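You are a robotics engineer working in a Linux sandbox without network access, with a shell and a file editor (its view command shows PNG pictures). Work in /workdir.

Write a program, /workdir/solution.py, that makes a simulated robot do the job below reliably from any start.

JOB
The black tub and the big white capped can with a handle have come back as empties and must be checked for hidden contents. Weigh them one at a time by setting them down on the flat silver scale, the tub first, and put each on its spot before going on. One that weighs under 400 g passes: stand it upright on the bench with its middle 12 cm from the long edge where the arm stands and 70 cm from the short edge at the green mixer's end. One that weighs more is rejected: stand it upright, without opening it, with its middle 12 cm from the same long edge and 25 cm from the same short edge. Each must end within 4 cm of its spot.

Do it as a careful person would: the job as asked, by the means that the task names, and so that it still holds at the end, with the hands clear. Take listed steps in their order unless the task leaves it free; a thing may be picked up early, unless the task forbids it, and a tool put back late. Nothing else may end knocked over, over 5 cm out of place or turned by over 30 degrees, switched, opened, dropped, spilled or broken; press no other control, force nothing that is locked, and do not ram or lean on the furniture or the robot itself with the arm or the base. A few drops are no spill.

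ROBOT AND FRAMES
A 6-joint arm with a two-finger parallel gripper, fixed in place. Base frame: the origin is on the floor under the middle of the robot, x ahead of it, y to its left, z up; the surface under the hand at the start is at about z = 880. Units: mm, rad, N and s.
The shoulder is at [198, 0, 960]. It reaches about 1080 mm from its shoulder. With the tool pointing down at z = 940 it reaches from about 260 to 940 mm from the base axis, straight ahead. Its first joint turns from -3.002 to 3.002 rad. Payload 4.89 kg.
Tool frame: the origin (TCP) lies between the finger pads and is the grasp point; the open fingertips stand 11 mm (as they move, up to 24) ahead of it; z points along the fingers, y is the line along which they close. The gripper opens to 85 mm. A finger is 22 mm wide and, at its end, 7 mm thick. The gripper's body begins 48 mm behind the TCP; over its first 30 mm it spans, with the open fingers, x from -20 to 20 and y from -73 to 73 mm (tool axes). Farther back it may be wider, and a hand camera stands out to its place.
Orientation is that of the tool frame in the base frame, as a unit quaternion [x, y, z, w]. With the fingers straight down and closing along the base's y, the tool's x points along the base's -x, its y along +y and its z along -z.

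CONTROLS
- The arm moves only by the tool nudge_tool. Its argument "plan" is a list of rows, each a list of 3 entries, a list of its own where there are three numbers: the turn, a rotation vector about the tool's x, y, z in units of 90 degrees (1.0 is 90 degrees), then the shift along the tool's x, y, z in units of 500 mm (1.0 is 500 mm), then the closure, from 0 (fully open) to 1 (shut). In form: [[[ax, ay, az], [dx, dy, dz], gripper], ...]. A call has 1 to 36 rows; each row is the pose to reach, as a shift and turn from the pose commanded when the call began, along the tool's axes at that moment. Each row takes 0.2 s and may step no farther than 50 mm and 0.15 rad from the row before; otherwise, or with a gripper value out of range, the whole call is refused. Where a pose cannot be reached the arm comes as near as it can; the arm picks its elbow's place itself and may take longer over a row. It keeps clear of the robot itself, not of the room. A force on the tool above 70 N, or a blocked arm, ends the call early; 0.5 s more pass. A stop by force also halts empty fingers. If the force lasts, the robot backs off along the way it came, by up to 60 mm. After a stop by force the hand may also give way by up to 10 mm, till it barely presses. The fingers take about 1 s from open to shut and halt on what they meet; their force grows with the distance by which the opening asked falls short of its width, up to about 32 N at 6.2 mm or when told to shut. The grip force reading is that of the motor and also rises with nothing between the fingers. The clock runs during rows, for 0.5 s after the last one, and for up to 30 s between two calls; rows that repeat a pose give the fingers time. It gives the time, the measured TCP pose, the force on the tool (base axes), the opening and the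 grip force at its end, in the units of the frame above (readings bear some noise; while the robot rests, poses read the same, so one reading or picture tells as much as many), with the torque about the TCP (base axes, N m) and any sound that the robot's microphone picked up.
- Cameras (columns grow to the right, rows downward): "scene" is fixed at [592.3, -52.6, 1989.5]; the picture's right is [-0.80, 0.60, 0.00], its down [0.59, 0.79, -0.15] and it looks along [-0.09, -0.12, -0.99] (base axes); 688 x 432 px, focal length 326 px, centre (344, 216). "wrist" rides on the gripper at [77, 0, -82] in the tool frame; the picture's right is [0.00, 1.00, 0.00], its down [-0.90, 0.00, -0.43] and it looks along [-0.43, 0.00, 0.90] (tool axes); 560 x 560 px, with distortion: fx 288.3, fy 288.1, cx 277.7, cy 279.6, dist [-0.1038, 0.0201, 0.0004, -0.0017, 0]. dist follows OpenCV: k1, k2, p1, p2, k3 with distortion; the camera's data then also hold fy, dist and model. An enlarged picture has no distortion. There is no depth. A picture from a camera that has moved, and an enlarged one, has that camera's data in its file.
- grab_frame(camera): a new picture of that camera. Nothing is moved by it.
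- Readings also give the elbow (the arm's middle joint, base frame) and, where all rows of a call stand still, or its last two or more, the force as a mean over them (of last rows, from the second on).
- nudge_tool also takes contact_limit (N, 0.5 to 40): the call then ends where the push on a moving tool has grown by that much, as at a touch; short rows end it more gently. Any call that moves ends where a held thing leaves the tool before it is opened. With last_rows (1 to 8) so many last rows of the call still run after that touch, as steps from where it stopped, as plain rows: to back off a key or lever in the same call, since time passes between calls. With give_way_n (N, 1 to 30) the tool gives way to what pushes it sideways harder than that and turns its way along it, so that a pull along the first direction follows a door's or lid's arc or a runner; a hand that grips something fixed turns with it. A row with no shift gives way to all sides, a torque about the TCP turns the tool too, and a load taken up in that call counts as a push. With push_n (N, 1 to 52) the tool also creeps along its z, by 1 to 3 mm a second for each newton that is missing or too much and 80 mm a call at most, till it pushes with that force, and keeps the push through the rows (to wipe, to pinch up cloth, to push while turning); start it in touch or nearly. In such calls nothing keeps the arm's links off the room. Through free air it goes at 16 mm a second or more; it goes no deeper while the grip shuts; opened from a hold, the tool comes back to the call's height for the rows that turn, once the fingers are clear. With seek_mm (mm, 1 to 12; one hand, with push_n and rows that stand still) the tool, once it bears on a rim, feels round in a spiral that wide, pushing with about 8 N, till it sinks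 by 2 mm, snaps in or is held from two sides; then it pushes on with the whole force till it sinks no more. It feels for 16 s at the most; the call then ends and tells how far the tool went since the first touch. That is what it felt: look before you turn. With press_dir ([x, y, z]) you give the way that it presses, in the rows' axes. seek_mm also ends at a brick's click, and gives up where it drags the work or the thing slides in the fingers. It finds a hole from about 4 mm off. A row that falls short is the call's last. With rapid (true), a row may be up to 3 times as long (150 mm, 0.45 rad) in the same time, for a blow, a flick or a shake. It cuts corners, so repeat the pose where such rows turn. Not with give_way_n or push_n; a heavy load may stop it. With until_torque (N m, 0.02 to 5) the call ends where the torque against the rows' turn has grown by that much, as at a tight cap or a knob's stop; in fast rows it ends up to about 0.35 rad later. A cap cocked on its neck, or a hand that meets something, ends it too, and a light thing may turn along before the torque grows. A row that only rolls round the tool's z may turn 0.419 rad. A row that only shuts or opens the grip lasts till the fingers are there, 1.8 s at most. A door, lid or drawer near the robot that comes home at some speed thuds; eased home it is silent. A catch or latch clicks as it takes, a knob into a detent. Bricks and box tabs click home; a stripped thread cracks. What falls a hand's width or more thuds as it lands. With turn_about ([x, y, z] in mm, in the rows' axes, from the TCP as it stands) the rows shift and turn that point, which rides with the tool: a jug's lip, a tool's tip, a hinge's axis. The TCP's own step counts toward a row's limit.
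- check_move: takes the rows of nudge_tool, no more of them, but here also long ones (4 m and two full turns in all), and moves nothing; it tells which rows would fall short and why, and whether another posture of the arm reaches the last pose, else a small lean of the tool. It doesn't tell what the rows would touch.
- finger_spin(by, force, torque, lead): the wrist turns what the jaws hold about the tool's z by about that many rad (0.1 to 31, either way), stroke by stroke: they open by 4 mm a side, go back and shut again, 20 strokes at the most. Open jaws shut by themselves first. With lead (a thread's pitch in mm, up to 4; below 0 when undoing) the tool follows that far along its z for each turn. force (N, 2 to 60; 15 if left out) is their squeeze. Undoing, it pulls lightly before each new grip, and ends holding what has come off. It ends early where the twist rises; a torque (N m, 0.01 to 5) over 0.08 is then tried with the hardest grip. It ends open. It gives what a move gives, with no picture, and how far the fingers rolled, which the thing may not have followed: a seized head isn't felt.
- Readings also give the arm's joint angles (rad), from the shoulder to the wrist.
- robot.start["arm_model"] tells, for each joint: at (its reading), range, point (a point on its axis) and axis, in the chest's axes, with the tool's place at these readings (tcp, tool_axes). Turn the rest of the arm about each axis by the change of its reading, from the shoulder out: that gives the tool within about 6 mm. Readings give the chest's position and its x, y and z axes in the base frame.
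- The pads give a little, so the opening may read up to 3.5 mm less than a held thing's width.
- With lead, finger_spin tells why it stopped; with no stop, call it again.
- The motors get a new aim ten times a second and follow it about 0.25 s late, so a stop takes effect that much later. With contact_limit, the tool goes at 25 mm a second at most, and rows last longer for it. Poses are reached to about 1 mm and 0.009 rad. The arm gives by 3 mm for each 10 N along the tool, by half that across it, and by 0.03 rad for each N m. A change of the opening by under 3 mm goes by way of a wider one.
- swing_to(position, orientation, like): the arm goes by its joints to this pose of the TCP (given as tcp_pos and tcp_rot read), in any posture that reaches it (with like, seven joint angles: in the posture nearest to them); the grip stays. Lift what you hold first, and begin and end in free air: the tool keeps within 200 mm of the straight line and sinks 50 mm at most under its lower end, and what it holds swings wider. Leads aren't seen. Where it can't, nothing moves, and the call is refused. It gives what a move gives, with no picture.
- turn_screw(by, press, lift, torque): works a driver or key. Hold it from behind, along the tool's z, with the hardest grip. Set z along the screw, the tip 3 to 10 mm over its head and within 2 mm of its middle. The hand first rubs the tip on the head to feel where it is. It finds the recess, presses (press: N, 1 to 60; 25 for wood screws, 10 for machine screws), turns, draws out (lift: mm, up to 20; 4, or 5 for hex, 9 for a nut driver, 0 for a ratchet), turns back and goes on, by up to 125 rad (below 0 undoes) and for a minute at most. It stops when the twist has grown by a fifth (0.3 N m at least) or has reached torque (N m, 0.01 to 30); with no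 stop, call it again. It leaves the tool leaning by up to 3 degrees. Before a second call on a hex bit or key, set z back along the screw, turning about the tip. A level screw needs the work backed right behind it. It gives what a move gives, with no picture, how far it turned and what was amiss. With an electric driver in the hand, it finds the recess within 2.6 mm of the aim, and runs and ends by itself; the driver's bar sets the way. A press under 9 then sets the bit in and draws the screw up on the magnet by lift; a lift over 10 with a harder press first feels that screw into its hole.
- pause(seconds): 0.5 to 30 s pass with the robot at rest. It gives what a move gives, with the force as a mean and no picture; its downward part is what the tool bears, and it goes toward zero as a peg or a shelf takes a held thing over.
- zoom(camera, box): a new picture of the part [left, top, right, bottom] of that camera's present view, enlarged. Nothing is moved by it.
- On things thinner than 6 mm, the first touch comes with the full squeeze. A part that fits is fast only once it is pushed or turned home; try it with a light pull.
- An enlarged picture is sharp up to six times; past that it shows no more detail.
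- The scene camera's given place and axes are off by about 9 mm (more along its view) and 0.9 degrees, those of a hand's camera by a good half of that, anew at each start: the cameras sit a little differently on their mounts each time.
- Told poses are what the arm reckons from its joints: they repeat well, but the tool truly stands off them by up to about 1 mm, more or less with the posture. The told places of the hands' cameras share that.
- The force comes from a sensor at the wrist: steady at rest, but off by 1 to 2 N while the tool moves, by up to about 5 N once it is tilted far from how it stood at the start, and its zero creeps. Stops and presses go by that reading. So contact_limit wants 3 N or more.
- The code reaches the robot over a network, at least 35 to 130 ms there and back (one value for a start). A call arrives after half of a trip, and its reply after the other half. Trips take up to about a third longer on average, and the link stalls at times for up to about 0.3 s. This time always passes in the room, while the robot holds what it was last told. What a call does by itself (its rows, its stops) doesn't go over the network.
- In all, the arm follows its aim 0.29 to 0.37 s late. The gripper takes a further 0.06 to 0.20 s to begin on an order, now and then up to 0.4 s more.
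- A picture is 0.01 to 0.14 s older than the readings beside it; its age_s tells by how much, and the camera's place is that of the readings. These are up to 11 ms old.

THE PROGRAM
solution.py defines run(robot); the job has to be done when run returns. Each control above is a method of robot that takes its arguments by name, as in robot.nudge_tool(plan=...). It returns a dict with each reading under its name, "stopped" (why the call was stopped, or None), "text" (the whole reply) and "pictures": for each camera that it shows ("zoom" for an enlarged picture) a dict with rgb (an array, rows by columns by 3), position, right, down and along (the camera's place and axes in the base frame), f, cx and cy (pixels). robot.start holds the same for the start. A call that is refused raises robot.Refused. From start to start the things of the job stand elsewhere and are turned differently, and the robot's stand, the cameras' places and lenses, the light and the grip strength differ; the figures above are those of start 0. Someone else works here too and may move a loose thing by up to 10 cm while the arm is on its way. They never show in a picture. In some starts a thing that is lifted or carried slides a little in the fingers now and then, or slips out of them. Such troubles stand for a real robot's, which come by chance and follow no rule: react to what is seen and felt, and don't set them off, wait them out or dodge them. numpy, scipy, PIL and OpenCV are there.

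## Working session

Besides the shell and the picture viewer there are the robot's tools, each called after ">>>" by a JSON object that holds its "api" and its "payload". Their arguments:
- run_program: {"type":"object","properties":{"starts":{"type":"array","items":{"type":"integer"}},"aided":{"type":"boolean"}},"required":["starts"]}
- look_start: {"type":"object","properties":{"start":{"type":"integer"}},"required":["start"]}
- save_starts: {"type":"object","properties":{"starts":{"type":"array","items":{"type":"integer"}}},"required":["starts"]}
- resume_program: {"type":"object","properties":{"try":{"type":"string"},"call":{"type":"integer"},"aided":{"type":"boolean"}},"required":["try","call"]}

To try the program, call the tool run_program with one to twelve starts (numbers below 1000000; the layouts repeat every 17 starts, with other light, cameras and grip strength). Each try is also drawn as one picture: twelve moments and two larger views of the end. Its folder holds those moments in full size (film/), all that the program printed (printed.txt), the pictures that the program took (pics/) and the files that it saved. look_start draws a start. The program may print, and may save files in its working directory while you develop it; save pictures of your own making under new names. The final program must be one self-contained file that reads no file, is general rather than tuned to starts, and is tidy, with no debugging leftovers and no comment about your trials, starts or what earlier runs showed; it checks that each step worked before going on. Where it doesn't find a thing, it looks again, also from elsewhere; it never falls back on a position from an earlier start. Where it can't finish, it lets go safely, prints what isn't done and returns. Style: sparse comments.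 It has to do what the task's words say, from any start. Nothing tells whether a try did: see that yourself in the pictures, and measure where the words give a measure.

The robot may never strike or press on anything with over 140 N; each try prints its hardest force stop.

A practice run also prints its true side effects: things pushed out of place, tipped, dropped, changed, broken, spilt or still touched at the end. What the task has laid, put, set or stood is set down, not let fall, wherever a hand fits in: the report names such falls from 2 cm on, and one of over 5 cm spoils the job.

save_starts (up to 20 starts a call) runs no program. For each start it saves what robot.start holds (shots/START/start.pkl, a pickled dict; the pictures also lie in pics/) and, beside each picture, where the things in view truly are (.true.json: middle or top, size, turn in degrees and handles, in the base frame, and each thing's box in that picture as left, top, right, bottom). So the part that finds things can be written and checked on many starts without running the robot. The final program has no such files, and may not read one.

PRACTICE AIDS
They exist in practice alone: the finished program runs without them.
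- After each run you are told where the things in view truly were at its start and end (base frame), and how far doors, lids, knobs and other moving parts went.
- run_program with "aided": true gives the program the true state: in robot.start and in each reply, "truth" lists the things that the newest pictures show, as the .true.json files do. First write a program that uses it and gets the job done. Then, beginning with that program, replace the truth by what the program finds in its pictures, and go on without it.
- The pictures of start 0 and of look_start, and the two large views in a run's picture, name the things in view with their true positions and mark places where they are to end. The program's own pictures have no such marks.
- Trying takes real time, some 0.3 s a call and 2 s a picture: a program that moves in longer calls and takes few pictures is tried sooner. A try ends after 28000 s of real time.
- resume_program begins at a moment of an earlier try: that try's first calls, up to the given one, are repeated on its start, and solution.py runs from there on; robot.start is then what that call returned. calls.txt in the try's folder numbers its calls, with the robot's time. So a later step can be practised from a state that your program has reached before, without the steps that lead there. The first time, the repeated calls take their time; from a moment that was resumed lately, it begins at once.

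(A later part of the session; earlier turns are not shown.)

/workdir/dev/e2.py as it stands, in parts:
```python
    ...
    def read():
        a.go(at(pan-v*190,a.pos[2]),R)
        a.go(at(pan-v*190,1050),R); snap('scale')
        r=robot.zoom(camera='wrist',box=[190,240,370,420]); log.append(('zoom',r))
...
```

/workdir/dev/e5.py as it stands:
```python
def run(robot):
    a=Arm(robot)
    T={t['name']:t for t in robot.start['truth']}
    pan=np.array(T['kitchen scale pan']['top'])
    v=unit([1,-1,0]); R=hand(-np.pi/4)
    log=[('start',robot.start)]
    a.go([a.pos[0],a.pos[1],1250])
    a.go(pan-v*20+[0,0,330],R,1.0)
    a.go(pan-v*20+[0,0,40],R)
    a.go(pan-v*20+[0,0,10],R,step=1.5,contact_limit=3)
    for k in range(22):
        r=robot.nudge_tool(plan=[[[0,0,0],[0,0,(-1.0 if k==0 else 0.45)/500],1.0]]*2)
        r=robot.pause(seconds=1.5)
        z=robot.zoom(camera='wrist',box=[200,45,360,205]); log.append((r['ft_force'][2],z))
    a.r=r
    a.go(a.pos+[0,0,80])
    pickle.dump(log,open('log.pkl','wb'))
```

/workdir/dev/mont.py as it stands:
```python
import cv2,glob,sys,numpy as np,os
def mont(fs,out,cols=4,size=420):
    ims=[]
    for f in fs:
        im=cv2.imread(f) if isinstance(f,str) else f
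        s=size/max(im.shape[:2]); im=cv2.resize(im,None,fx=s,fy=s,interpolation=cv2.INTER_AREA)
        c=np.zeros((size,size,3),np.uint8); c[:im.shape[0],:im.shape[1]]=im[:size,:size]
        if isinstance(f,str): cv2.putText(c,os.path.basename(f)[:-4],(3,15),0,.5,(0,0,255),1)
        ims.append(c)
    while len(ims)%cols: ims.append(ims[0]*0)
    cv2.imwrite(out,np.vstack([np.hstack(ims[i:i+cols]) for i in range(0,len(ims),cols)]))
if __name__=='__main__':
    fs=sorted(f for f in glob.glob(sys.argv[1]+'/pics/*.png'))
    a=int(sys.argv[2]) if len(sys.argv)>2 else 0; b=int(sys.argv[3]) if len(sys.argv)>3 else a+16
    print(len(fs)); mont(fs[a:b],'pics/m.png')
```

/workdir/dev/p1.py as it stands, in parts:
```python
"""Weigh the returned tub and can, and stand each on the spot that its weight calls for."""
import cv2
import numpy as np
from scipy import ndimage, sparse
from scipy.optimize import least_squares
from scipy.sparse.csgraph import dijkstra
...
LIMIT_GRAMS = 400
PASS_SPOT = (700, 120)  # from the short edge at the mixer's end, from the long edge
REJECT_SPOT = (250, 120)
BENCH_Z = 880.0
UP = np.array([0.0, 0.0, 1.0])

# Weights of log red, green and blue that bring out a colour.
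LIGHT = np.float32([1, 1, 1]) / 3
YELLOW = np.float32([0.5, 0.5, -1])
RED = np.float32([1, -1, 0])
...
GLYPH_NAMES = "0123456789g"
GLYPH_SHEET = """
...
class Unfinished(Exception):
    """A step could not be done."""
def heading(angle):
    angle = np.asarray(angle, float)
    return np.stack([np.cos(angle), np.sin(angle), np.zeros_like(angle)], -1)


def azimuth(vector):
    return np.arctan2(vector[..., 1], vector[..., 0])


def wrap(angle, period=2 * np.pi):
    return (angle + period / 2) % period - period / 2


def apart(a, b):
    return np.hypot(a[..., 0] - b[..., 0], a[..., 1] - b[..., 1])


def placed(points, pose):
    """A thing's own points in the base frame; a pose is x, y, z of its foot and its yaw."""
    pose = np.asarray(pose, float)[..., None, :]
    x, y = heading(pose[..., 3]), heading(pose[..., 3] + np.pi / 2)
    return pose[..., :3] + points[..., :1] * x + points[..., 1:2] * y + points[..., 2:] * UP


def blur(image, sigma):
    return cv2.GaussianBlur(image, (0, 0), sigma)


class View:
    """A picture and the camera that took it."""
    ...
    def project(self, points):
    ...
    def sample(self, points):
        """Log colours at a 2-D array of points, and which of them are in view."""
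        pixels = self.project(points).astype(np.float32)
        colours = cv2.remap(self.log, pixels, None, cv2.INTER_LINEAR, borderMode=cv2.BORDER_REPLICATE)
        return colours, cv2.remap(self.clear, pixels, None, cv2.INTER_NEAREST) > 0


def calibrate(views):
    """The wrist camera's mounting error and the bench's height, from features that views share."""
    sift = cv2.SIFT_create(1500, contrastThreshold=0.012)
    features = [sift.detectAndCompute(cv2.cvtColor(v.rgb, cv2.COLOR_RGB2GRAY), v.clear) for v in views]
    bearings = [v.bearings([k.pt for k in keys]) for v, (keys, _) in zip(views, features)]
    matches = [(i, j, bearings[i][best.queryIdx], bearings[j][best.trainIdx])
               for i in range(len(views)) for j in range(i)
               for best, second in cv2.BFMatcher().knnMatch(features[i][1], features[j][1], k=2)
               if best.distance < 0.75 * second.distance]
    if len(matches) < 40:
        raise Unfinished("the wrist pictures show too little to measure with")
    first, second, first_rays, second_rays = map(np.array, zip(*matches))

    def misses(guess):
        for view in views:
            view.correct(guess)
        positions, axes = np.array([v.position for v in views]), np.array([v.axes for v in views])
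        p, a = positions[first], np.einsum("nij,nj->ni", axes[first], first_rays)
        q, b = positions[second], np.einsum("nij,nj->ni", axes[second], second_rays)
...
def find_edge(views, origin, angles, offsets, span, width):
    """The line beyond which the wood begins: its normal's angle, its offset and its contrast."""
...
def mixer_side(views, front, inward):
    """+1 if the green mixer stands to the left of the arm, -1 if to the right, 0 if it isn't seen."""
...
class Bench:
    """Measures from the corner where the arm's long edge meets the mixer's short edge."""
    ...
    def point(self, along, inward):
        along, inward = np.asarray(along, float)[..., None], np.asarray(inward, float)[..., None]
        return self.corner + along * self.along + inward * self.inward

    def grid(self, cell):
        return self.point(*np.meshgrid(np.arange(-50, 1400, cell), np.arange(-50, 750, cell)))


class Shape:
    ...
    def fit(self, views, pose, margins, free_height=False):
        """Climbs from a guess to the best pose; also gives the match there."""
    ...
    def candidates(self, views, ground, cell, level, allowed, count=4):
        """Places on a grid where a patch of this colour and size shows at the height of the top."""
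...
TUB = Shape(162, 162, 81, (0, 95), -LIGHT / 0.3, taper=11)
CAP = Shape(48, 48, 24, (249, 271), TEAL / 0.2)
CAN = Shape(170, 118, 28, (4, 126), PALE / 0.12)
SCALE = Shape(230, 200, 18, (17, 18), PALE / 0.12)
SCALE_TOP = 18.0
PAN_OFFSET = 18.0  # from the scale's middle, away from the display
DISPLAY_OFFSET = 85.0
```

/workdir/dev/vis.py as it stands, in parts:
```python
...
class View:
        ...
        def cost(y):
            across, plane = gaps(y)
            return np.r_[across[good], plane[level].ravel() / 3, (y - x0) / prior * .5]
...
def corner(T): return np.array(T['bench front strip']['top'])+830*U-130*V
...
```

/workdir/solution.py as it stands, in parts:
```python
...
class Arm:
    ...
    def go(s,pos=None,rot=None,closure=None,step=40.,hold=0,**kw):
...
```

```bash
cd /workdir; cat > dev/p2.py <<'E'


def find_scale(views, bench):
    """The scale's pose, its yaw pointing from the display to the pan, or None."""
    ground = bench.grid(6)
    fits = []
    for guess in SCALE.candidates(views, ground, 6, bench.corner[2], bench.measures(ground)[1] > 0):
        turned = guess + np.radians(np.arange(0, 180, 10))[:, None] * [0, 0, 0, 1]
        fits.append(SCALE.fit(views, turned[SCALE.match(views, turned, 20).argmax()], (20, 8, 3)))
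    pose, match = max(fits, key=lambda fit: fit[1], default=(None, 0))
    if match < 0.45:
        return None

    def lettering(pose):
        samples = [view.sample(display_grid(pose, 2.0, 0)) for view in views]
        return sum(np.std(colours @ LIGHT) for colours, seen in samples if seen.all())

    return max(pose, pose + [0, 0, 0, np.pi], key=lettering)


def display_grid(scale, cell, border):
    """Points on the display, laid out so that its text stands upright."""
    right, down = np.meshgrid(np.arange(-30 - border, 30 + border, cell), np.arange(-12 - border, 12 + border, cell))
    return placed(np.stack([-DISPLAY_OFFSET - down, -right, np.full_like(right, SCALE_TOP)], -1), scale)


def read_display(view, scale):
    """The grams shown, or None where they can't be made out."""
    cell = 0.2
    rows = [line.split() for line in GLYPH_SHEET.split("\n") if line]
    glyphs = [[".+#".index(c) for row in rows for c in row[i]] for i in range(len(GLYPH_NAMES))]
    colours, seen = view.sample(display_grid(scale, cell, 8))
    if not seen.all():
        return None
    light = np.exp(colours @ LIGHT)
    ink = light / cv2.morphologyEx(light, cv2.MORPH_CLOSE, np.ones((25, 25)))
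    height, width = ink.shape
    threshold = (1 + np.percentile(ink[height // 4:-height // 4, width // 4:-width // 4], 4)) / 2
    count, labels, boxes, _ = cv2.connectedComponentsWithStats(np.uint8(ink < threshold), connectivity=4)
    text = ""
    for label in sorted(range(1, count), key=lambda label: boxes[label, 0]):
        x, y, w, h, area = boxes[label]
        if min(x, y) == 0 or x + w == width or y + h == height or area * cell ** 2 < 4:
            continue
        if h * cell < 4 and 1.4 * h < w < 3 * h and abs(y - height / 2) * cell < 6 and not text:
            text = "-"
        elif 7 < h * cell < 19 and w * cell > 4:
            patch = cv2.resize(np.float32(labels[y:y + h, x:x + w] == label), (8, 12), interpolation=cv2.INTER_AREA)
            likeness = np.corrcoef(patch.ravel() + 1e-6 * np.arange(patch.size), glyphs)[0, 1:]
            text += GLYPH_NAMES[likeness.argmax()] if likeness.max() > 0.78 else "?"
    return int(text[:-1]) if re.fullmatch(r"-?\d+g", text) else None


def floor_plan(views, ground):
    """Where something stands and where that can't be told: bare bench looks alike from all sides."""
    looks = []
    for view in views:
        colours, seen = view.sample(ground)
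        slant = (view.position - ground)[..., :2] / (view.position[2] - ground[..., 2:])
        look = blur(np.dstack([colours @ LIGHT, 2 * colours @ YELLOW]), 1.3)
        looks.append((look, ndimage.binary_erosion(seen, iterations=2), slant))
    unlike = np.full(ground.shape[:2], np.inf)
    for (look_a, seen_a, slant_a), (look_b, seen_b, slant_b) in itertools.combinations(looks, 2):
        both = seen_a & seen_b & (np.linalg.norm(slant_a - slant_b, axis=-1) > 0.3)
        if both.sum() < 500:
            continue
        change = look_a - look_b
        change -= np.median(change[both], axis=0)
        calm = np.float32(both & (np.abs(change) < [0.25, 0.16]).all(axis=-1))
        change -= blur(change * calm[..., None], 14) / (blur(calm, 14)[..., None] + 0.02)
        energy = blur(both * np.sum(change ** 2, axis=-1), 3) / (blur(np.float32(both), 3) + 1e-3)
        unlike = np.where(both, np.minimum(unlike, np.sqrt(energy)), unlike)
    unknown = np.isinf(unlike)
    taken = ndimage.binary_opening((unlike > 0.038) & ~unknown, iterations=3)
    return ndimage.binary_fill_holes(taken), unknown


def cheapest_path(cost, start, goal, final_cost, cell):
    """Through a grid of (turn, row, column), in which the turns wrap around."""
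    nodes = np.arange(cost.size).reshape(cost.shape)
    links = [(nodes[:, :, :-1], nodes[:, :, 1:], cell), (nodes[:, :-1], nodes[:, 1:], cell),
             (nodes[:, :-1, :-1], nodes[:, 1:, 1:], 1.414 * cell), (nodes[:, :-1, 1:], nodes[:, 1:, :-1], 1.414 * cell),
             (nodes, np.roll(nodes, 1, axis=0), 2 * cell)]
    tails, heads = (np.concatenate([link[end].ravel() for link in links]) for end in (0, 1))
    lengths = np.concatenate([np.full(link[0].size, link[2]) for link in links])
    graph = sparse.csr_matrix((lengths * (cost.flat[tails] + cost.flat[heads]) / 2, (tails, heads)), (cost.size,) * 2)
    totals, before = dijkstra(graph, directed=False, indices=nodes[(0, *start)], return_predecessors=True)
    ends = nodes[(slice(None), *goal)]
    path = [ends[np.argmin(totals[ends] + final_cost)]]
    while before[path[-1]] >= 0:
        path.append(before[path[-1]])
    return np.unravel_index(path[::-1], cost.shape)


def orientation(poses):
    """A hand pose is x, y, z and three angles: where its camera looks, its lean back and its roll."""
    return Rotation.from_euler("ZYX", poses[..., 3:]) * Rotation.from_euler("y", np.pi)


def backed(poses, distance):
    """The hand drawn back along its fingers."""
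    shift = orientation(poses).apply([0, 0, -distance])
    return poses + np.concatenate([shift, 0 * shift], axis=-1)


class Arm:
    def __init__(self, robot):
        self.robot, self.reading, self.closure = robot, robot.start, 0.0
        self.shoulder = np.array(robot.start["chest position"]) + robot.start["arm_model"]["point"][0]
        self.mount_error = np.zeros(6)

    @property
    def pose(self):
        turn = Rotation.from_quat(self.reading["tcp_rot"]) * Rotation.from_euler("y", np.pi)
        return np.r_[self.reading["tcp_pos"], turn.as_euler("ZYX")]

    def outward(self, points):
        return azimuth(points[..., :3] - self.shoulder)

    def path(self, poses):
        """From here through the poses, turning the way that keeps the wrist within its range."""
        path = np.vstack([self.pose, poses])
        outward = np.unwrap(self.outward(path))
        path[:, 3] = outward + wrap(path[:, 3] - outward)
        return path

    def rows(self, poses):
        back = orientation(self.pose).inv()
        turns = (back * orientation(poses)).as_rotvec() / (np.pi / 2)
        shifts = back.apply(poses[:, :3] - self.pose[:3]) / 500
        return [[turn.tolist(), shift.tolist(), self.closure] for turn, shift in zip(turns, shifts)]

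    @staticmethod
    def paced(path, step, turn):
        """The path as a function of the number of rows, and how many it takes."""
        strides = np.diff(path, axis=0)
        rows = np.maximum(np.linalg.norm(strides[:, :3], axis=1) / step, np.linalg.norm(strides[:, 3:], axis=1) / turn)
        marks = np.r_[0, np.cumsum(rows + 1e-6)]
        return interp1d(marks, path, axis=0, fill_value="extrapolate"), marks[-1]

    def reaches(self, poses):
        path = self.path(poses)
        if len(path) <= 12:
            halfway = (path[:-1] + path[1:]) / 2
            path = np.insert(path, np.arange(1, len(path)), halfway, axis=0)
        try:
            return not self.robot.check_move(plan=self.rows(path[1:])).get("would fall short")
        except self.robot.Refused:
            return False

    def follow(self, poses, step=40.0, turn=0.12, **options):
        """Starts and ends gently; tells whether the hand got there."""
        pose_at, length = self.paced(self.path(poses), step, turn)
        stops = np.linspace(0, length, int(length // 22) + 2)
        for begin, end in zip(stops, stops[1:]):
            phases = np.linspace(0, np.pi, int((end - begin) * np.pi / 2) + 2)[1:]
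            stretch = pose_at(begin + (end - begin) * (1 - np.cos(phases)) / 2)
            self.reading = self.robot.nudge_tool(plan=self.rows(stretch), **options)
            askew = (orientation(self.pose).inv() * orientation(stretch[-1])).magnitude()
            if self.reading["stopped"] or np.linalg.norm(self.pose[:3] - stretch[-1, :3]) > 15 or askew > 0.08:
                return False
        return True

    def travel(self, pose):
        """Goes by way of a height that clears all on the bench."""
        def over(low):
            high = np.r_[low[:2], max(low[2], TRAVEL_Z), low[3:]]
            for _ in range(30):
                if self.stretch(high) > max(EASY_REACH, self.stretch(low)):
                    high[:3] -= 10 * heading(self.outward(high))
            return high

        poses = [over(self.pose), over(pose), pose]
        return self.reaches(poses) and self.follow(poses)

    def stretch(self, poses):
        """How far the wrist is from the shoulder."""
        return np.linalg.norm(backed(poses, 240)[..., :3] - self.shoulder, axis=-1)

    def lower(self, depth, limit):
        """Creeps down until a touch."""
        while depth > 0:
            drops = np.arange(1.5, min(depth, 52) + 1.5, 1.5)
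            poses = self.pose - drops[:, None] * [0, 0, 1, 0, 0, 0]
            self.reading = self.robot.nudge_tool(plan=self.rows(poses), contact_limit=limit)
            if self.reading["stopped"]:
                return True
            depth -= drops[-1]
        return False

    def grip(self, closure):
        self.closure = closure
        for rows in (1, 2):
            self.reading = self.robot.nudge_tool(plan=[[[0, 0, 0], [0, 0, 0], closure]] * rows)

    def load(self):
        """The downward force on the hand."""
        self.reading = self.robot.pause(seconds=0.5)
        return -self.reading["ft_force"][2]

    def look(self):
        picture = self.robot.grab_frame(camera="wrist")["pictures"]["wrist"]
        return View(picture, self.mount_error, shows_gripper=True)

    def look_closely(self, points):
        pixels = self.look().project(points).reshape(-1, 2)
        middle, half = pixels.mean(axis=0), max(47, 0.65 * np.ptp(pixels, axis=0).max())
        box = np.clip(np.r_[middle - half, middle + half], 0, 559).round().astype(int).tolist()
        return View(self.robot.zoom(camera="wrist", box=box)["pictures"]["zoom"], self.mount_error)

    def face(self, target, look, height):
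        """Brings the target into the clear part of the wrist picture, from as steeply above as it can."""
        for distance in (40, 100, 160, 220, 280, 340):
            slant = np.arctan2(distance + 60, height + 80 - target[2])
            pose = np.r_[(target - distance * heading(look))[:2], height, look, 0.18 - slant, 0]
            if self.stretch(pose) < EASY_REACH and self.travel(pose):
                return True
        return False


class Item:
    """A thing to be weighed. Its marker is the part by which it is found and gripped."""

    def __init__(self):
        self.pose = None
        self.grams = None

    def settle(self, views, guess, margins):
        return self.marker.fit(views, guess, margins)

    def find(self, views, bench, level_at, near=None):
        ground = bench.grid(6)
        allowed = bench.measures(ground)[1] > -20
        if near is not None:
            allowed &= apart(ground, near) < 250
        fits = []
        for guess in self.marker.candidates(views, ground, 6, bench.corner[2] + SCALE_TOP / 2, allowed):
            guess = self.marker.fit(views, guess, (12, 6))[0]
            guess[2] = level_at(guess)
            fits.append(self.settle(views, guess, (6, 3)))
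        pose, match = max(fits, key=lambda fit: fit[1], default=(None, 0))
        if match > 0.42:
            self.pose = pose
        return match > 0.42


class Tub(Item):
    """Pinched by its sloping wall, just under the rim."""
    name, body, marker = "tub", TUB, TUB
    gap = (-1, 12)
    styles, twists = (1, -1), np.radians([0, 45, -45, 90, -90])

    def hull(self):
        return placed(np.r_[TUB.bottom, TUB.top] + 5 * np.r_[TUB.normals, TUB.normals], self.pose)

    def hand(self, poses, bearings, side):
        angles = np.c_[bearings + side * np.pi / 2, 0 * bearings, 0 * bearings + side * 0.115]
        return np.c_[poses[:, :3] + 77 * heading(bearings) + 74 * UP, angles]


class Can(Item):
    """Gripped by its cap, under which it hangs straight; a leaning hand reaches farther."""
    name, body, marker = "can", CAN, CAP
    gap = (42, 51)
    styles, twists = np.radians([0, 12, 22, 30, 37]), (0,)

    def settle(self, views, guess, margins):
        pose, cap_match = CAP.fit(views, guess, margins)
        turned = np.c_[np.tile(pose[:3], (90, 1)), np.radians(np.arange(0, 180, 2))]
        matches = CAN.match(views, turned, 5)
        return turned[matches.argmax()], min(cap_match, 2 * matches.max())

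    def hull(self):
        rim = CAN.bottom + 5 * CAN.normals
        return placed(np.r_[rim, rim + 215 * UP, CAP.top + 5 * CAP.normals], self.pose)

    def hand(self, poses, bearings, lean):
        return np.c_[poses[:, :3] + (264 + 3 * lean) * UP, bearings, 0 * bearings - lean, 0 * bearings]
E
python3 - <<'E'
s=open('/workdir/dev/p1.py').read()
s=s.replace('''import cv2
import numpy as np
from scipy import ndimage, sparse
''','''import copy
import itertools
import re

import cv2
import numpy as np
from scipy import ndimage, sparse
from scipy.interpolate import interp1d
''')
s=s.replace('''BENCH_Z = 880.0
''','''BENCH_Z = 880.0
TRAVEL_Z = 1240.0
EASY_REACH = 875.0
LOW_CARRY, HIGH_CARRY = 38.0, 170.0  # clear of the scale, clear of cups and jugs
CELL = 2.5
''')
s=s.replace('''        return colours, cv2.remap(self.clear, pixels, None, cv2.INTER_NEAREST) > 0
''','''        return colours, cv2.remap(self.clear, pixels, None, cv2.INTER_NEAREST) > 0

    def without(self, hulls):
        """The same view, with these bodies blanked out."""
        view = copy.copy(self)
        view.clear = self.clear.copy()
        for pixels in map(self.project, hulls):
            pixels = pixels[pixels[:, 0] > -1e4]
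            if len(pixels) > 2:
                cv2.fillConvexPoly(view.clear, cv2.convexHull(pixels.astype(np.int32)), 0)
        return view
''')
s=s.replace('''    def grid(self, cell):
        return self.point(*np.meshgrid(np.arange(-50, 1400, cell), np.arange(-50, 750, cell)))
''','''    def measures(self, points):
        offsets = points[..., :3] - self.corner
        return offsets @ self.along, offsets @ self.inward

    def grid(self, cell):
        return self.point(*np.meshgrid(np.arange(-50, 1500, cell), np.arange(-50, 800, cell)))
''')
open('/workdir/dev/p1.py','w').write(s)
E
python3 - <<'E'
import pickle
st=pickle.load(open('/workdir/shots/0/start.pkl','rb')); print(st.keys()); print(st['arm_model']['point'], st['chest position'])
E
```

```text
dict_keys(['stopped', 'text', 't', 'tcp_pos', 'tcp_rot', 'ft_force', 'wrist_torque', 'finger_gap', 'finger_force', 'joint angles', 'elbow', 'chest position', 'chest axes', 'pictures', 'arm_model'])
[[60.0, 0.0, 0.0], [198.0, -0.4, 0.0], [198.0, -0.4, 0.0], [67.1, 38.9, 423.2], [66.0, -332.9, 547.4], [193.0, -333.3, 547.4], [192.8, -433.2, 447.3]] [0.1, -0.0, 960.1]
```

```bash
cd /workdir; cat > dev/p3.py <<'E'


class Job:
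    # Where the hand goes to look: degrees from the bench's inward direction toward the mixer,
    # distance from the arm's base, height, the camera's turn from outward, and its lean back.
    WIDE_LOOKS = [(0, 450, 1390, 0, 15), (-30, 450, 1390, 0, 8), (0, 640, 1290, 0, -6), (32, 500, 1380, 0, 5)]
    MIXER_END_LOOKS = [(56, 560, 1330, 30, -20), (47, 600, 1300, -47, 0)]
    MIDDLE_LOOKS = [(27, 600, 1300, 5, 3), (20, 560, 1300, 70, 0), (-10, 560, 1300, -80, 5)]

    def __init__(self, robot):
        self.robot, self.arm = robot, Arm(robot)
        self.items = [Tub(), Can()]
        self.spots = {}
        self.inward, self.side = 0.0, 1
        self.bench = self.scale = self.taken = self.unknown = None

    def tour(self, looks, shift=0):
        views = []
        for angle, distance, height, turn, lean in looks:
            outward = self.inward + self.side * np.radians(angle + shift)
            x, y, _ = self.arm.shoulder + distance * heading(outward)
            angles = [outward + self.side * np.radians(turn), np.radians(lean), 0]
            if any(self.arm.travel(np.r_[x, y, z, angles]) for z in (height, 1280)):
                views.append(self.arm.look())
            else:  # dbg
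                note("skipped look", angle, distance, self.arm.pose.round(1))  # dbg
        return views

    def full_tour(self, shift=0):
        return self.tour(sorted(self.WIDE_LOOKS + self.MIXER_END_LOOKS + self.MIDDLE_LOOKS), shift)

    def get_bearings(self):
        """Finds the bench's edges and all that stands on it."""
        base = np.r_[self.arm.shoulder[:2], BENCH_Z]
        span = np.arange(-700, 701, 10.0)
        pictures = self.robot.start["pictures"]
        firsts = View(pictures["scene"]), View(pictures["wrist"], shows_gripper=True)
        self.inward = max((find_edge([view], base, np.radians(np.arange(-180, 180, 2)), np.arange(60, 620, 8.0), span, 48)
                           for view in firsts), key=lambda edge: edge[2])[0]
        views = []
        for shift in (0, -15, 15):
            views += self.tour(self.WIDE_LOOKS, shift)
            side = mixer_side(views, base + 250 * heading(self.inward), self.inward)
            if side:
                break
        else:
            raise Unfinished("the green mixer is not to be seen")
        self.side = side
        end_views = self.tour(self.MIXER_END_LOOKS)
        views += end_views + self.tour(self.MIDDLE_LOOKS)
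        self.arm.mount_error, height = calibrate(views)
        if abs(height - BENCH_Z) > 6:
            base[2] = height

        angles = self.inward + np.radians(np.arange(-5, 5.1, 0.25))
        self.inward, offset, contrast = find_edge(views, base, angles, np.arange(100, 600, 2.0), span, 10)
        note("mount", self.arm.mount_error[:3].round(1), round(height, 1), "long", round(np.degrees(self.inward), 2), offset, round(contrast, 2))  # dbg
        if contrast < 0.2:
            raise Unfinished("the bench's long edge is not to be seen")
        front, along = base + offset * heading(self.inward), self.inward - side * np.pi / 2
        self.bench = Bench(front - 800 * heading(along), along, self.inward)
        self.find_things(views)

        for shift in (0, 8, -8):
            end_views += self.tour(self.MIXER_END_LOOKS, shift) if shift else []
            bare = [view.without([item.hull() for item in self.items]) for view in end_views] or views
            _, offset, contrast = find_edge(bare, front + 120 * heading(self.inward), [along],
                                            np.arange(-1200, -400, 2.0), np.arange(-110, 111, 4.0), 16)
            note("short", offset, round(contrast, 2), (front + offset * heading(along)).round())  # dbg
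            if contrast > 0.2:
                break
        else:
            raise Unfinished("the bench's short edge is not to be seen")
        self.bench = Bench(front + offset * heading(along), along, self.inward)
        self.map_bench(views)

    def find_things(self, views):
        """Adds views from elsewhere while something is missing."""
        for shift in (0, -10, 10):
            views += self.full_tour(shift) if shift else []
            missing = [item.name for item in self.items if not item.find(views, self.bench, self.level_at)]
            if not missing:
                scale = find_scale([view.without([item.hull() for item in self.items]) for view in views], self.bench)
                if scale is not None:
                    self.scale = scale
                    note("things", *[i.pose.round(1) for i in self.items], self.scale.round(2))  # dbg
                    return
                missing = ["scale"]
            note("missing", missing)  # dbg
        raise Unfinished(f"the {missing[0]} is not to be found standing on the bench")

    def map_bench(self, views):
        ground = self.bench.grid(CELL)
        hulls = [item.hull() for item in self.items] + [placed(SCALE.top + 8 * SCALE.normals, self.scale)]
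        taken, unknown = floor_plan([view.without(hulls) for view in views], ground)
        known = (np.minimum(*self.bench.measures(ground)) < 20) | (SCALE.distance(ground, self.scale) < 16)
        for item in self.items:
            known |= item.body.distance(ground, item.pose) < 16
        self.taken, self.unknown = taken & ~known, unknown & ~known

    def survey(self):
        views = self.full_tour()
        self.find_things(views)
        self.map_bench(views)

    def level_at(self, pose):
        on_scale = self.scale is not None and SCALE.distance(pose[:3], self.scale) < 0
        return self.bench.corner[2] + on_scale * SCALE_TOP

    def other(self, item):
        return self.items[1 - self.items.index(item)]

    def locate(self, item):
        """Looks from two sides at where the item was last, and failing that everywhere."""
        for _ in range(2):
            top = item.pose[:3] + item.marker.heights[1] * UP
            height = max(TRAVEL_Z, top[2] + 150)
            views = [self.arm.look() for turn in (-0.6, 0.6) if self.arm.face(top, self.arm.outward(top) + turn, height)]
            if views and item.find(views, self.bench, self.level_at, near=item.pose):
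                pose, match = item.marker.fit(views, item.pose, (6, 3, 2), free_height=True)
                note("located", item.name, item.pose.round(1), "free", (pose - item.pose)[:3].round(1), round(match, 2), len(views))  # dbg
                if 6 < abs(pose[2] - item.pose[2]) < SCALE_TOP and SCALE.distance(pose[:3], self.scale) < 90:
                    item.pose = pose  # astride the scale's edge
                return
            note("lost", item.name)  # dbg
            self.survey()

    def room(self, item):
        """For each cell of the bench, the distance to what the item must not touch."""
        ground, other = self.bench.grid(CELL), self.other(item)
        taken = self.taken & (item.body.distance(ground, item.pose) > 10)
        room = CELL * (ndimage.distance_transform_edt(~taken) - ndimage.distance_transform_edt(taken)) + 6
        return np.float32(np.minimum(room, other.body.distance(ground, other.pose)))

    def route(self, item, goal):
        """The item's poses on a low way round the other things, lifted high only where there is none."""
        cell, other = 3 * CELL, self.other(item)
        ground, room = self.bench.grid(CELL)[::3, ::3], self.room(item)[::3, ::3]
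        yaws = item.pose[3] + np.radians([0] if item.body.round else np.arange(0, 180, 15))
        around = self.bench.point(*np.meshgrid(*[np.arange(-14, 15) * cell] * 2))
        footprints = [np.uint8(item.body.distance(around, np.r_[self.bench.corner, yaw]) < 2) for yaw in yaws]
        clearance = np.array([cv2.erode(room, footprint) for footprint in footprints])
        between = np.float32(other.body.distance(ground, other.pose))
        cost = 1 + 15 * np.exp(-np.maximum(clearance, -30) / 15)
        cost += 300 * (np.array([cv2.erode(between, footprint) for footprint in footprints]) < 3)
        cost += 30 * np.array([cv2.filter2D(np.float32(self.unknown[::3, ::3]), -1, f / f.sum()) for f in footprints])
        cost += np.maximum(0, 100 - np.minimum(*self.bench.measures(ground))) / 4

        start, end = (np.unravel_index(apart(ground, p).argmin(), room.shape) for p in (item.pose, goal))
        final_cost = 60 * cost[(slice(None), *end)]
        if SCALE.distance(goal, self.scale) < 0:
            final_cost += 300 * np.cos(yaws - self.scale[3]) ** 2  # broadside to the display
        turns, rows, columns = cheapest_path(cost, start, end, final_cost, cell)
        tight = clearance[turns, rows, columns]
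        note("route", len(turns), "tightest", tight.min().round(), "at ends", tight[[0, -1]].round())  # dbg
        if tight[-1] < -8:
            raise Unfinished(f"something stands where the {item.name} has to go")
        poses = np.c_[ground[rows, columns], np.unwrap(yaws[turns], period=np.pi)]
        poses = np.vstack([item.pose, ndimage.gaussian_filter1d(poses, 2, axis=0, mode="nearest"), np.r_[goal, poses[-1, 3]]])
        blocked = ndimage.binary_dilation(np.r_[False, tight < min(-8, tight[0] - 4), False], iterations=4)
        poses[:, 2] = self.bench.corner[2] + np.where(blocked, HIGH_CARRY, LOW_CARRY)
        dump_route(self, item, poses)  # dbg
        return np.vstack([item.pose, poses, np.r_[goal[:2], self.level_at(goal), poses[-1, 3]]])

    def choose_grip(self, item, route):
        """The hand's poses along the route, for the most comfortable grip that reaches all of it."""
        arm, other = self.arm, self.other(item)
        room, ground = self.room(item)[::4, ::4], self.bench.grid(CELL)[::4, ::4]
        progress = np.r_[0, np.linspace(0, 1, len(route) - 2), 1]

        def key_poses(hands):
            between = hands[np.linspace(1, len(hands) - 2, 14).round().astype(int)]
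            return np.vstack([backed(hands[0], HOVER), hands[0], between, hands[-1], backed(hands[-1], RETREAT)])

        def discomfort(hands):
            poses = key_poses(hands)
            wrist = wrap(poses[:, 3] - arm.outward(poses))
            cost = 20 * np.mean(wrist ** 2) + 150 * abs(hands[0, 4]) + 15 * abs(hands[-1, 3] - hands[0, 3])
            cost += 300 * max(0, np.abs(wrist).max() - 2.1) + 3 * max(0, arm.stretch(poses).max() - EASY_REACH)
            cost += 2 * max(0, 350 - apart(poses, arm.shoulder).min())
            if item.marker.heights[1] < HIGH_CARRY:
                ends = hands[[0, -1]]
                fingers = [end[:3] + side * 50 * heading(end[3] + np.pi / 2) for end in ends for side in (-1, 1)]
                cost += sum(3 * max(0, 30 - room.flat[apart(ground, finger).argmin()]) for finger in fingers)
                cost += 4 * max(0, 140 - other.body.distance(poses[:, :3], other.pose).min())
            return cost

        options = [item.hand(route, bearing + route[:, 3] - route[0, 3] + twist * progress, style)
                   for bearing in np.radians(np.arange(0, 360, 15)) for twist in item.twists for style in item.styles]
        for hands in sorted(options, key=discomfort)[:40]:
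            if arm.reaches(np.vstack([arm.approach(backed(hands[0], HOVER)), key_poses(hands)[1:]])):
                note("grip", np.degrees(hands[0, 3:]).round(), "to", np.degrees(hands[-1, 3]).round(), "cost", round(discomfort(hands)))  # dbg
                return hands
            note("grip out of reach")  # dbg
        raise Unfinished(f"the arm can't reach all the way with the {item.name}")

    def reach_for(self, item, grasp):
        """Closes in, looking again at each stage; tells whether the fingers are now around it."""
        arm, expected = self.arm, item.pose.copy()
        if not arm.travel(backed(grasp, HOVER)):
            return False
        for distance in (45, 0, None):
            pose, match = item.marker.fit([arm.look()], item.pose, (8, 4, 2))
            note(" see", (pose - expected)[:2].round(1), round(match, 2))  # dbg
            if match < 0.4 or apart(pose, expected) > 15:
                return False
            if distance is None:
                return apart(pose, item.pose) < 6
            item.pose = pose
            target = backed(grasp + np.r_[(pose - expected)[:3], 0, 0, 0], distance)
            if not arm.follow([target], step=8, contact_limit=8):
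                note(" touched", arm.reading["stopped"], (arm.pose - target).round(1))  # dbg
                return False

    def carry(self, item, route, hands):
        """Grips, lifts, carries and sets down; whatever happens, the item ends up standing."""
        arm = self.arm
        empty = arm.load()
        arm.grip(1.0)
        note(" gap", arm.reading["finger_gap"], arm.reading["finger_force"], "dz", round(arm.pose[2] - hands[0, 2], 1))  # dbg
        if not item.gap[0] < arm.reading["finger_gap"] < item.gap[1]:
            return
        grip_height, weight = arm.pose[2] - item.pose[2], 0.0
        if arm.follow([np.r_[arm.pose[:2], hands[1, 2], arm.pose[3:]]], step=8):
            weight = arm.load() - empty
            note(" weight", round(weight, 2), arm.reading["wrist_torque"])  # dbg
            dump_look(self)  # dbg
            if weight > 0.4:
                item.felt = weight * 1000 / 9.81
                arm.follow(hands[2:-1], step=20, turn=0.08)
        item.pose = route[1 + apart(hands[1:-1], arm.pose).argmin()].copy()
        item.pose[2] = self.level_at(item.pose)
        note(" carried", arm.reading["stopped"], (arm.pose - hands[-2]).round(1)[:3], arm.reading["finger_gap"], arm.reading["ft_force"], arm.reading["wrist_torque"])  # dbg
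        if "left the tool" in (arm.reading["stopped"] or ""):
            return
        dump_look(self)  # dbg
        depth = arm.pose[2] - item.pose[2] - grip_height
        if arm.lower(depth + 12, max(3.0, weight / 2)):
            remaining = arm.load() - empty
            note(" touch at", round(arm.pose[2] - item.pose[2] - grip_height, 1), "bears", round(remaining, 1), arm.reading["stopped"])  # dbg
            if remaining > 3:
                arm.follow([arm.pose - [0, 0, 0.3 * remaining, 0, 0, 0]], step=1)
        else:  # dbg
            note(" no touch")  # dbg

    def let_go(self):
        self.arm.grip(0.0)
        self.arm.follow([backed(self.arm.pose, RETREAT)], step=15)

    def make_way(self, item, goal):
        """Moves the other item aside if it stands where this one has to go."""
        other = self.other(item)
        needed = np.linalg.norm(item.body.top[:, :2], axis=1).max()
        if other.body.distance(goal, other.pose) > needed + 5:
            return
        if other in self.spots:
            raise Unfinished(f"the {other.name} already stands where the {item.name} has to go")
        ground = self.bench.grid(CELL)
        free = np.minimum.reduce([self.room(other), SCALE.distance(ground, self.scale), apart(ground, goal) - needed - 60,
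                                  np.minimum(*self.bench.measures(ground)) + 10]) > 115
        if not free.any():
            raise Unfinished(f"the {other.name} is in the way and there is no room for it")
        self.bring(other, ground[free][apart(ground[free], other.pose).argmin()], 30)

    def bring(self, item, goal, tolerance):
        self.locate(item)
        for _ in range(8):
            if apart(item.pose, goal) < tolerance:
                return
            self.make_way(item, goal)
            route = self.route(item, goal)
            hands = self.choose_grip(item, route)
            if self.reach_for(item, hands[0]):
                self.carry(item, route, hands)
            self.let_go()
            self.locate(item)
        if apart(item.pose, goal) >= tolerance:
            raise Unfinished(f"the {item.name} could not be brought to its place")

    def read_scale(self):
        """A reading that two pictures agree on."""
        display, readings = display_grid(self.scale, 4.0, 10), []
        for turn in (0, 0.4, -0.4, 0.8, -0.8):
            if self.arm.face(display.mean(axis=(0, 1)), self.scale[3] + turn, TRAVEL_Z + 20):
                for _ in range(2):
                    grams = read_display(self.arm.look_closely(display), self.scale)
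                    note("display", grams)  # dbg
                    if grams is not None and any(abs(grams - earlier) <= 2 for earlier in readings):
                        return grams
                    readings += [] if grams is None else [grams]
        return None

    def weigh(self, item):
        zero = self.read_scale()
        for _ in range(3):
            if zero is None:
                break
            self.bring(item, placed(np.array([[PAN_OFFSET, 0, SCALE_TOP]]), self.scale)[0], 15)
            shown = self.read_scale()
            if shown is not None and abs(shown - zero - item.felt) < 100 + 0.25 * item.felt:
                return shown - zero
            self.survey()
        raise Unfinished(f"the scale gave no trustworthy weight for the {item.name}")

    def do(self):
        self.get_bearings()
        for item in self.items:
            if self.spots:
                self.survey()
            grams = self.weigh(item)
            passed = grams < LIMIT_GRAMS
            print(f"The {item.name} weighs {grams} g: {'passed' if passed else 'rejected'}.")
            spot = self.bench.point(*(PASS_SPOT if passed else REJECT_SPOT))
            self.bring(item, spot, 15)
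            self.spots[item] = spot
        for item, spot in self.spots.items():
            self.bring(item, spot, 22)

    def withdraw(self):
        """Leaves the hand open and well above everything."""
        if self.arm.closure:
            self.arm.lower(HIGH_CARRY + 10, 4)
            self.let_go()
        self.arm.follow(self.arm.approach(self.arm.pose)[:1])


def run(robot):
    job = Job(robot)
    try:
        job.do()
        print("Both are weighed and stand on their spots.")
    except (Unfinished, robot.Refused) as trouble:
        left = [item.name for item in job.items if item not in job.spots]
        print(f"Not finished: {trouble}. Not on its spot: {', '.join(left) or 'unchecked'}.")
    job.withdraw()
E
python3 - <<'E'
s=open('/workdir/dev/p2.py').read()
a=s.index('    def travel(self, pose):'); b=s.index('    def stretch(')
s=s[:a]+'''    def approach(self, pose):
        """The way to a pose, at a height that clears all on the bench."""
        def over(low):
            high = np.r_[low[:2], max(low[2], TRAVEL_Z), low[3:]]
            for _ in range(30):
                if self.stretch(high) > max(EASY_REACH, self.stretch(low)):
                    high[:3] -= 10 * heading(self.outward(high))
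            return high

        return np.array([over(self.pose), over(pose), pose])

    def travel(self, pose):
        poses = self.approach(pose)
        return self.reaches(poses) and self.follow(poses)

'''+s[b:]
s=s.replace('''        self.grams = None
''','''        self.felt = 0.0  # grams, as the wrist felt them
''')
open('/workdir/dev/p2.py','w').write(s)
s=open('/workdir/dev/p1.py').read()
s=s.replace("CELL = 2.5\n","HOVER, RETREAT = 100.0, 60.0\nCELL = 2.5\n")
open('/workdir/dev/p1.py','w').write(s)
E
cat > dev/dbg.py <<'E'


NOTES = []
def note(*a):
    with np.printoptions(suppress=True, precision=2, linewidth=200):
        NOTES.append(" ".join(str(x) for x in a))
    open("notes.txt", "w").write("\n".join(NOTES) + "\n")
COUNT = [0]
def dump_route(job, item, poses):
    g = job.bench.grid(CELL)
    im = np.full(g.shape, 255, np.uint8)
    im[job.unknown] = (200, 200, 120); im[job.taken] = (60, 60, 60)
    im[np.abs(SCALE.distance(g, job.scale)) < 2] = (0, 150, 0)
    for i in job.items: im[i.body.distance(g, i.pose) < 0] = (255, 120, 120)
    for p in poses[::4]:
        a, b = job.bench.measures(placed(item.body.top, p))
        cv2.polylines(im, [np.int32(np.c_[a + 50, b + 50] / CELL)], True, (0, 0, 255) if p[2] < 1000 else (255, 0, 255), 1)
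    COUNT[0] += 1
    cv2.imwrite("route%02d.png" % COUNT[0], im[:, ::-1])
def dump_look(job):
    job.arm.look()
_run = run
def run(robot):
    import traceback
    try:
        _run(robot)
    except Exception:
        note(traceback.format_exc()); raise
E
cat > dev/build.sh <<'E'
#!/bin/bash
cd /workdir
if [ "$1" = final ]; then cat dev/p1.py dev/p2.py dev/p3.py | grep -v '# dbg$' > solution.py
else cat dev/p1.py dev/p2.py dev/p3.py dev/dbg.py > solution.py; fi
python3 -c "import solution" && wc -l solution.py
E
chmod +x dev/build.sh; dev/build.sh
python3 - <<'E'
import sys; sys.path.insert(0,'/workdir')
from solution import *
import pickle
log=pickle.load(open('/workdir/runs/005_start13/e2.pkl','rb'))
print([ (t, list(r['pictures'])) for t,r in log])
E
```

```text
966 solution.py
[('tub', ['wrist']), ('tub', ['wrist']), ('tub', ['wrist']), ('tub', ['wrist']), ('tub', ['wrist']), ('tub', ['wrist']), ('tub', ['wrist']), ('scale', ['wrist']), ('zoom', ['zoom']), ('jug', ['wrist']), ('jug', ['wrist']), ('jug', ['wrist']), ('jug', ['wrist']), ('jug', ['wrist']), ('jug', ['wrist']), ('jug', ['wrist']), ('jug', ['wrist']), ('jug', ['wrist']), ('scale', ['wrist']), ('zoom', ['zoom'])]
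```

>>> {"api": "run_program", "payload": {"starts": [1]}}

```text
start 1: the program ran to its end; ended at 228 s after 202 calls; force stops 0; side effects: none; picture: runs/010_start1/film.png
truly, at the start (base frame, mm): mortar tub middle [135.0, -477.0, 928.0], turned -152.0 degrees; kitchen scale pan top [569.0, -496.0, 898.0], turned -135.0 degrees; bench front strip top [265.0, -308.0, 880.0], turned -135.0 degrees; deionised water jug middle [625.0, 2.0, 1014.0], turned 19.0 degrees; lid middle [625.0, 2.0, 1140.0], turned 19.0 degrees; measuring jug middle [715.0, -175.0, 952.0], turned 45.0 degrees; dosing cup middle [652.0, -338.0, 923.0], turned -135.0 degrees; mixer switch middle [902.0, 31.0, 1157.0], turned to -60.0 degrees (shut -60.0, open 60.0)
truly, at the end (base frame, mm): mortar tub middle [135.0, -477.0, 928.0], turned -152.0 degrees; kitchen scale pan top [569.0, -496.0, 898.0], turned -135.0 degrees; bench front strip top [265.0, -308.0, 880.0], turned -135.0 degrees; deionised water jug middle [625.0, 2.0, 1014.0], turned 19.0 degrees; belt start button middle [175.0, -679.0, 943.0], slid to -0.0 (shut 0.0, open 4.0); belt stop button middle [129.0, -725.0, 943.0], slid to -0.0 (shut 0.0, open 4.0); belt direction switch middle [220.0, -723.0, 944.0], turned to -35.0 degrees (shut -35.0, open 35.0); belt speed switch middle [173.0, -770.0, 944.0], turned to -35.0 degrees (shut -35.0, open 35.0); gauging trowel middle [-123.0, -661.0, 908.0], turned -135.0 degrees
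truly, parts that move: mixer switch turns from -60 (shut) to 60 (open) degrees: -60 at the start, -60 to -60 on the way, -60 at the end; kitchen scale tare button slides from 0 (shut) to 2 (open) mm: -0 at the start, -0 to -0 on the way, -0 at the end; plasticiser pump slides from 0 (shut) to 13 (open) mm: -0 at the start, -0 to -0 on the way, -0 at the end; mixer head slides from 0 (shut) to 170 (open) mm: 0 at the start, 0 to 0 on the way, 0 at the end; mixer paddle turns from 0 (shut) to 360 (open) degrees: -0 at the start, -0 to -0 on the way, -0 at the end; belt start button slides from 0 (shut) to 4 (open) mm: -0 at the start, -0 to -0 on the way, -0 at the end; belt stop button slides from 0 (shut) to 4 (open) mm: -0 at the start, -0 to -0 on the way, -0 at the end; belt direction switch turns from -35 (shut) to 35 (open) degrees: -35 at the start, -35 to -35 on the way, -35 at the end
Not finished: the tub could not be brought to its place. Not on its spot: tub, can.
```

```bash
cd /workdir; head -40 runs/010_start1/notes.txt; ls runs/010_start1; python3 dev/mont.py runs/010_start1 12 28
```

```text
skipped look -10 560 [ 563.8 -245.5 1299.4    0.8   -0.     0. ]
mount [-3.5 -1.6 -3.2] 880.4 long -45.0 237.0 0.61
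things [ 133.  -478.2  880.     0. ] [624.2   1.8 880.    0.3] [ 555.65 -482.07  880.      5.5 ]
short -1173.0 0.61 [1057.  662.  880.]
display 0
display 0
located tub [ 134.5 -477.2  880.     0. ] free [ 0.4 -0.4 -0.3] 0.73 1
route 73 tightest 48.0 at ends [72. 48.]
grip [-45.   0.  -7.] to -45.0 cost 1
 see [ 0.4 -1.4] 0.63
 see [-1.6  0.2] 0.52
 see [0.  2.2] 0.34
located tub [ 134.5 -477.2  880.     0. ] free [ 0.  -0.6 -0.6] 0.72 1
route 73 tightest 48.0 at ends [72. 48.]
grip [-45.   0.  -7.] to -45.0 cost 1
 see [ 0.2 -1. ] 0.63
 see [-1.   1.8] 0.51
 see [-1.6  1.6] 0.32
located tub [ 134.5 -477.8  880.     0. ] free [-0.3 -0.4 -1.6] 0.72 1
route 73 tightest 48.0 at ends [72. 48.]
grip [-45.   0.  -7.] to -45.0 cost 1
 see [ 0.2 -0.8] 0.63
 see [-2.   1.2] 0.52
 see [-0.4  2.4] 0.34
located tub [ 134.8 -477.2  880.     0. ] free [-0.4 -0.8 -1.2] 0.73 1
route 73 tightest 48.0 at ends [72. 48.]
grip [-45.   0.  -7.] to -45.0 cost 1
 see [ 0.2 -1.2] 0.63
 see [-0.6  1.6] 0.51
 see [-1.4  1.6] 0.32
located tub [ 134.5 -477.8  880.     0. ] free [-0.2 -0.6 -1. ] 0.71 1
route 73 tightest 48.0 at ends [72. 48.]
grip [-45.   0.  -7.] to -45.0 cost 1
 see [ 0.2 -0.6] 0.62
 see [ 0. -1.] 0.53
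 see [ 2.8 -0.6] 0.35
located tub [ 134.5 -477.2  880.     0. ] free [ 0.  -0.6 -0.9] 0.73 1
route 73 tightest 48.0 at ends [72. 48.]
grip [-45.   0.  -7.] to -45.0 cost 1
 see [ 0.6 -1.2] 0.62
calls.txt
film
film.png
notes.txt
pics
printed.txt
route01.png
route02.png
route03.png
route04.png
route05.png
route06.png
route07.png
route08.png
solution.py
47
```

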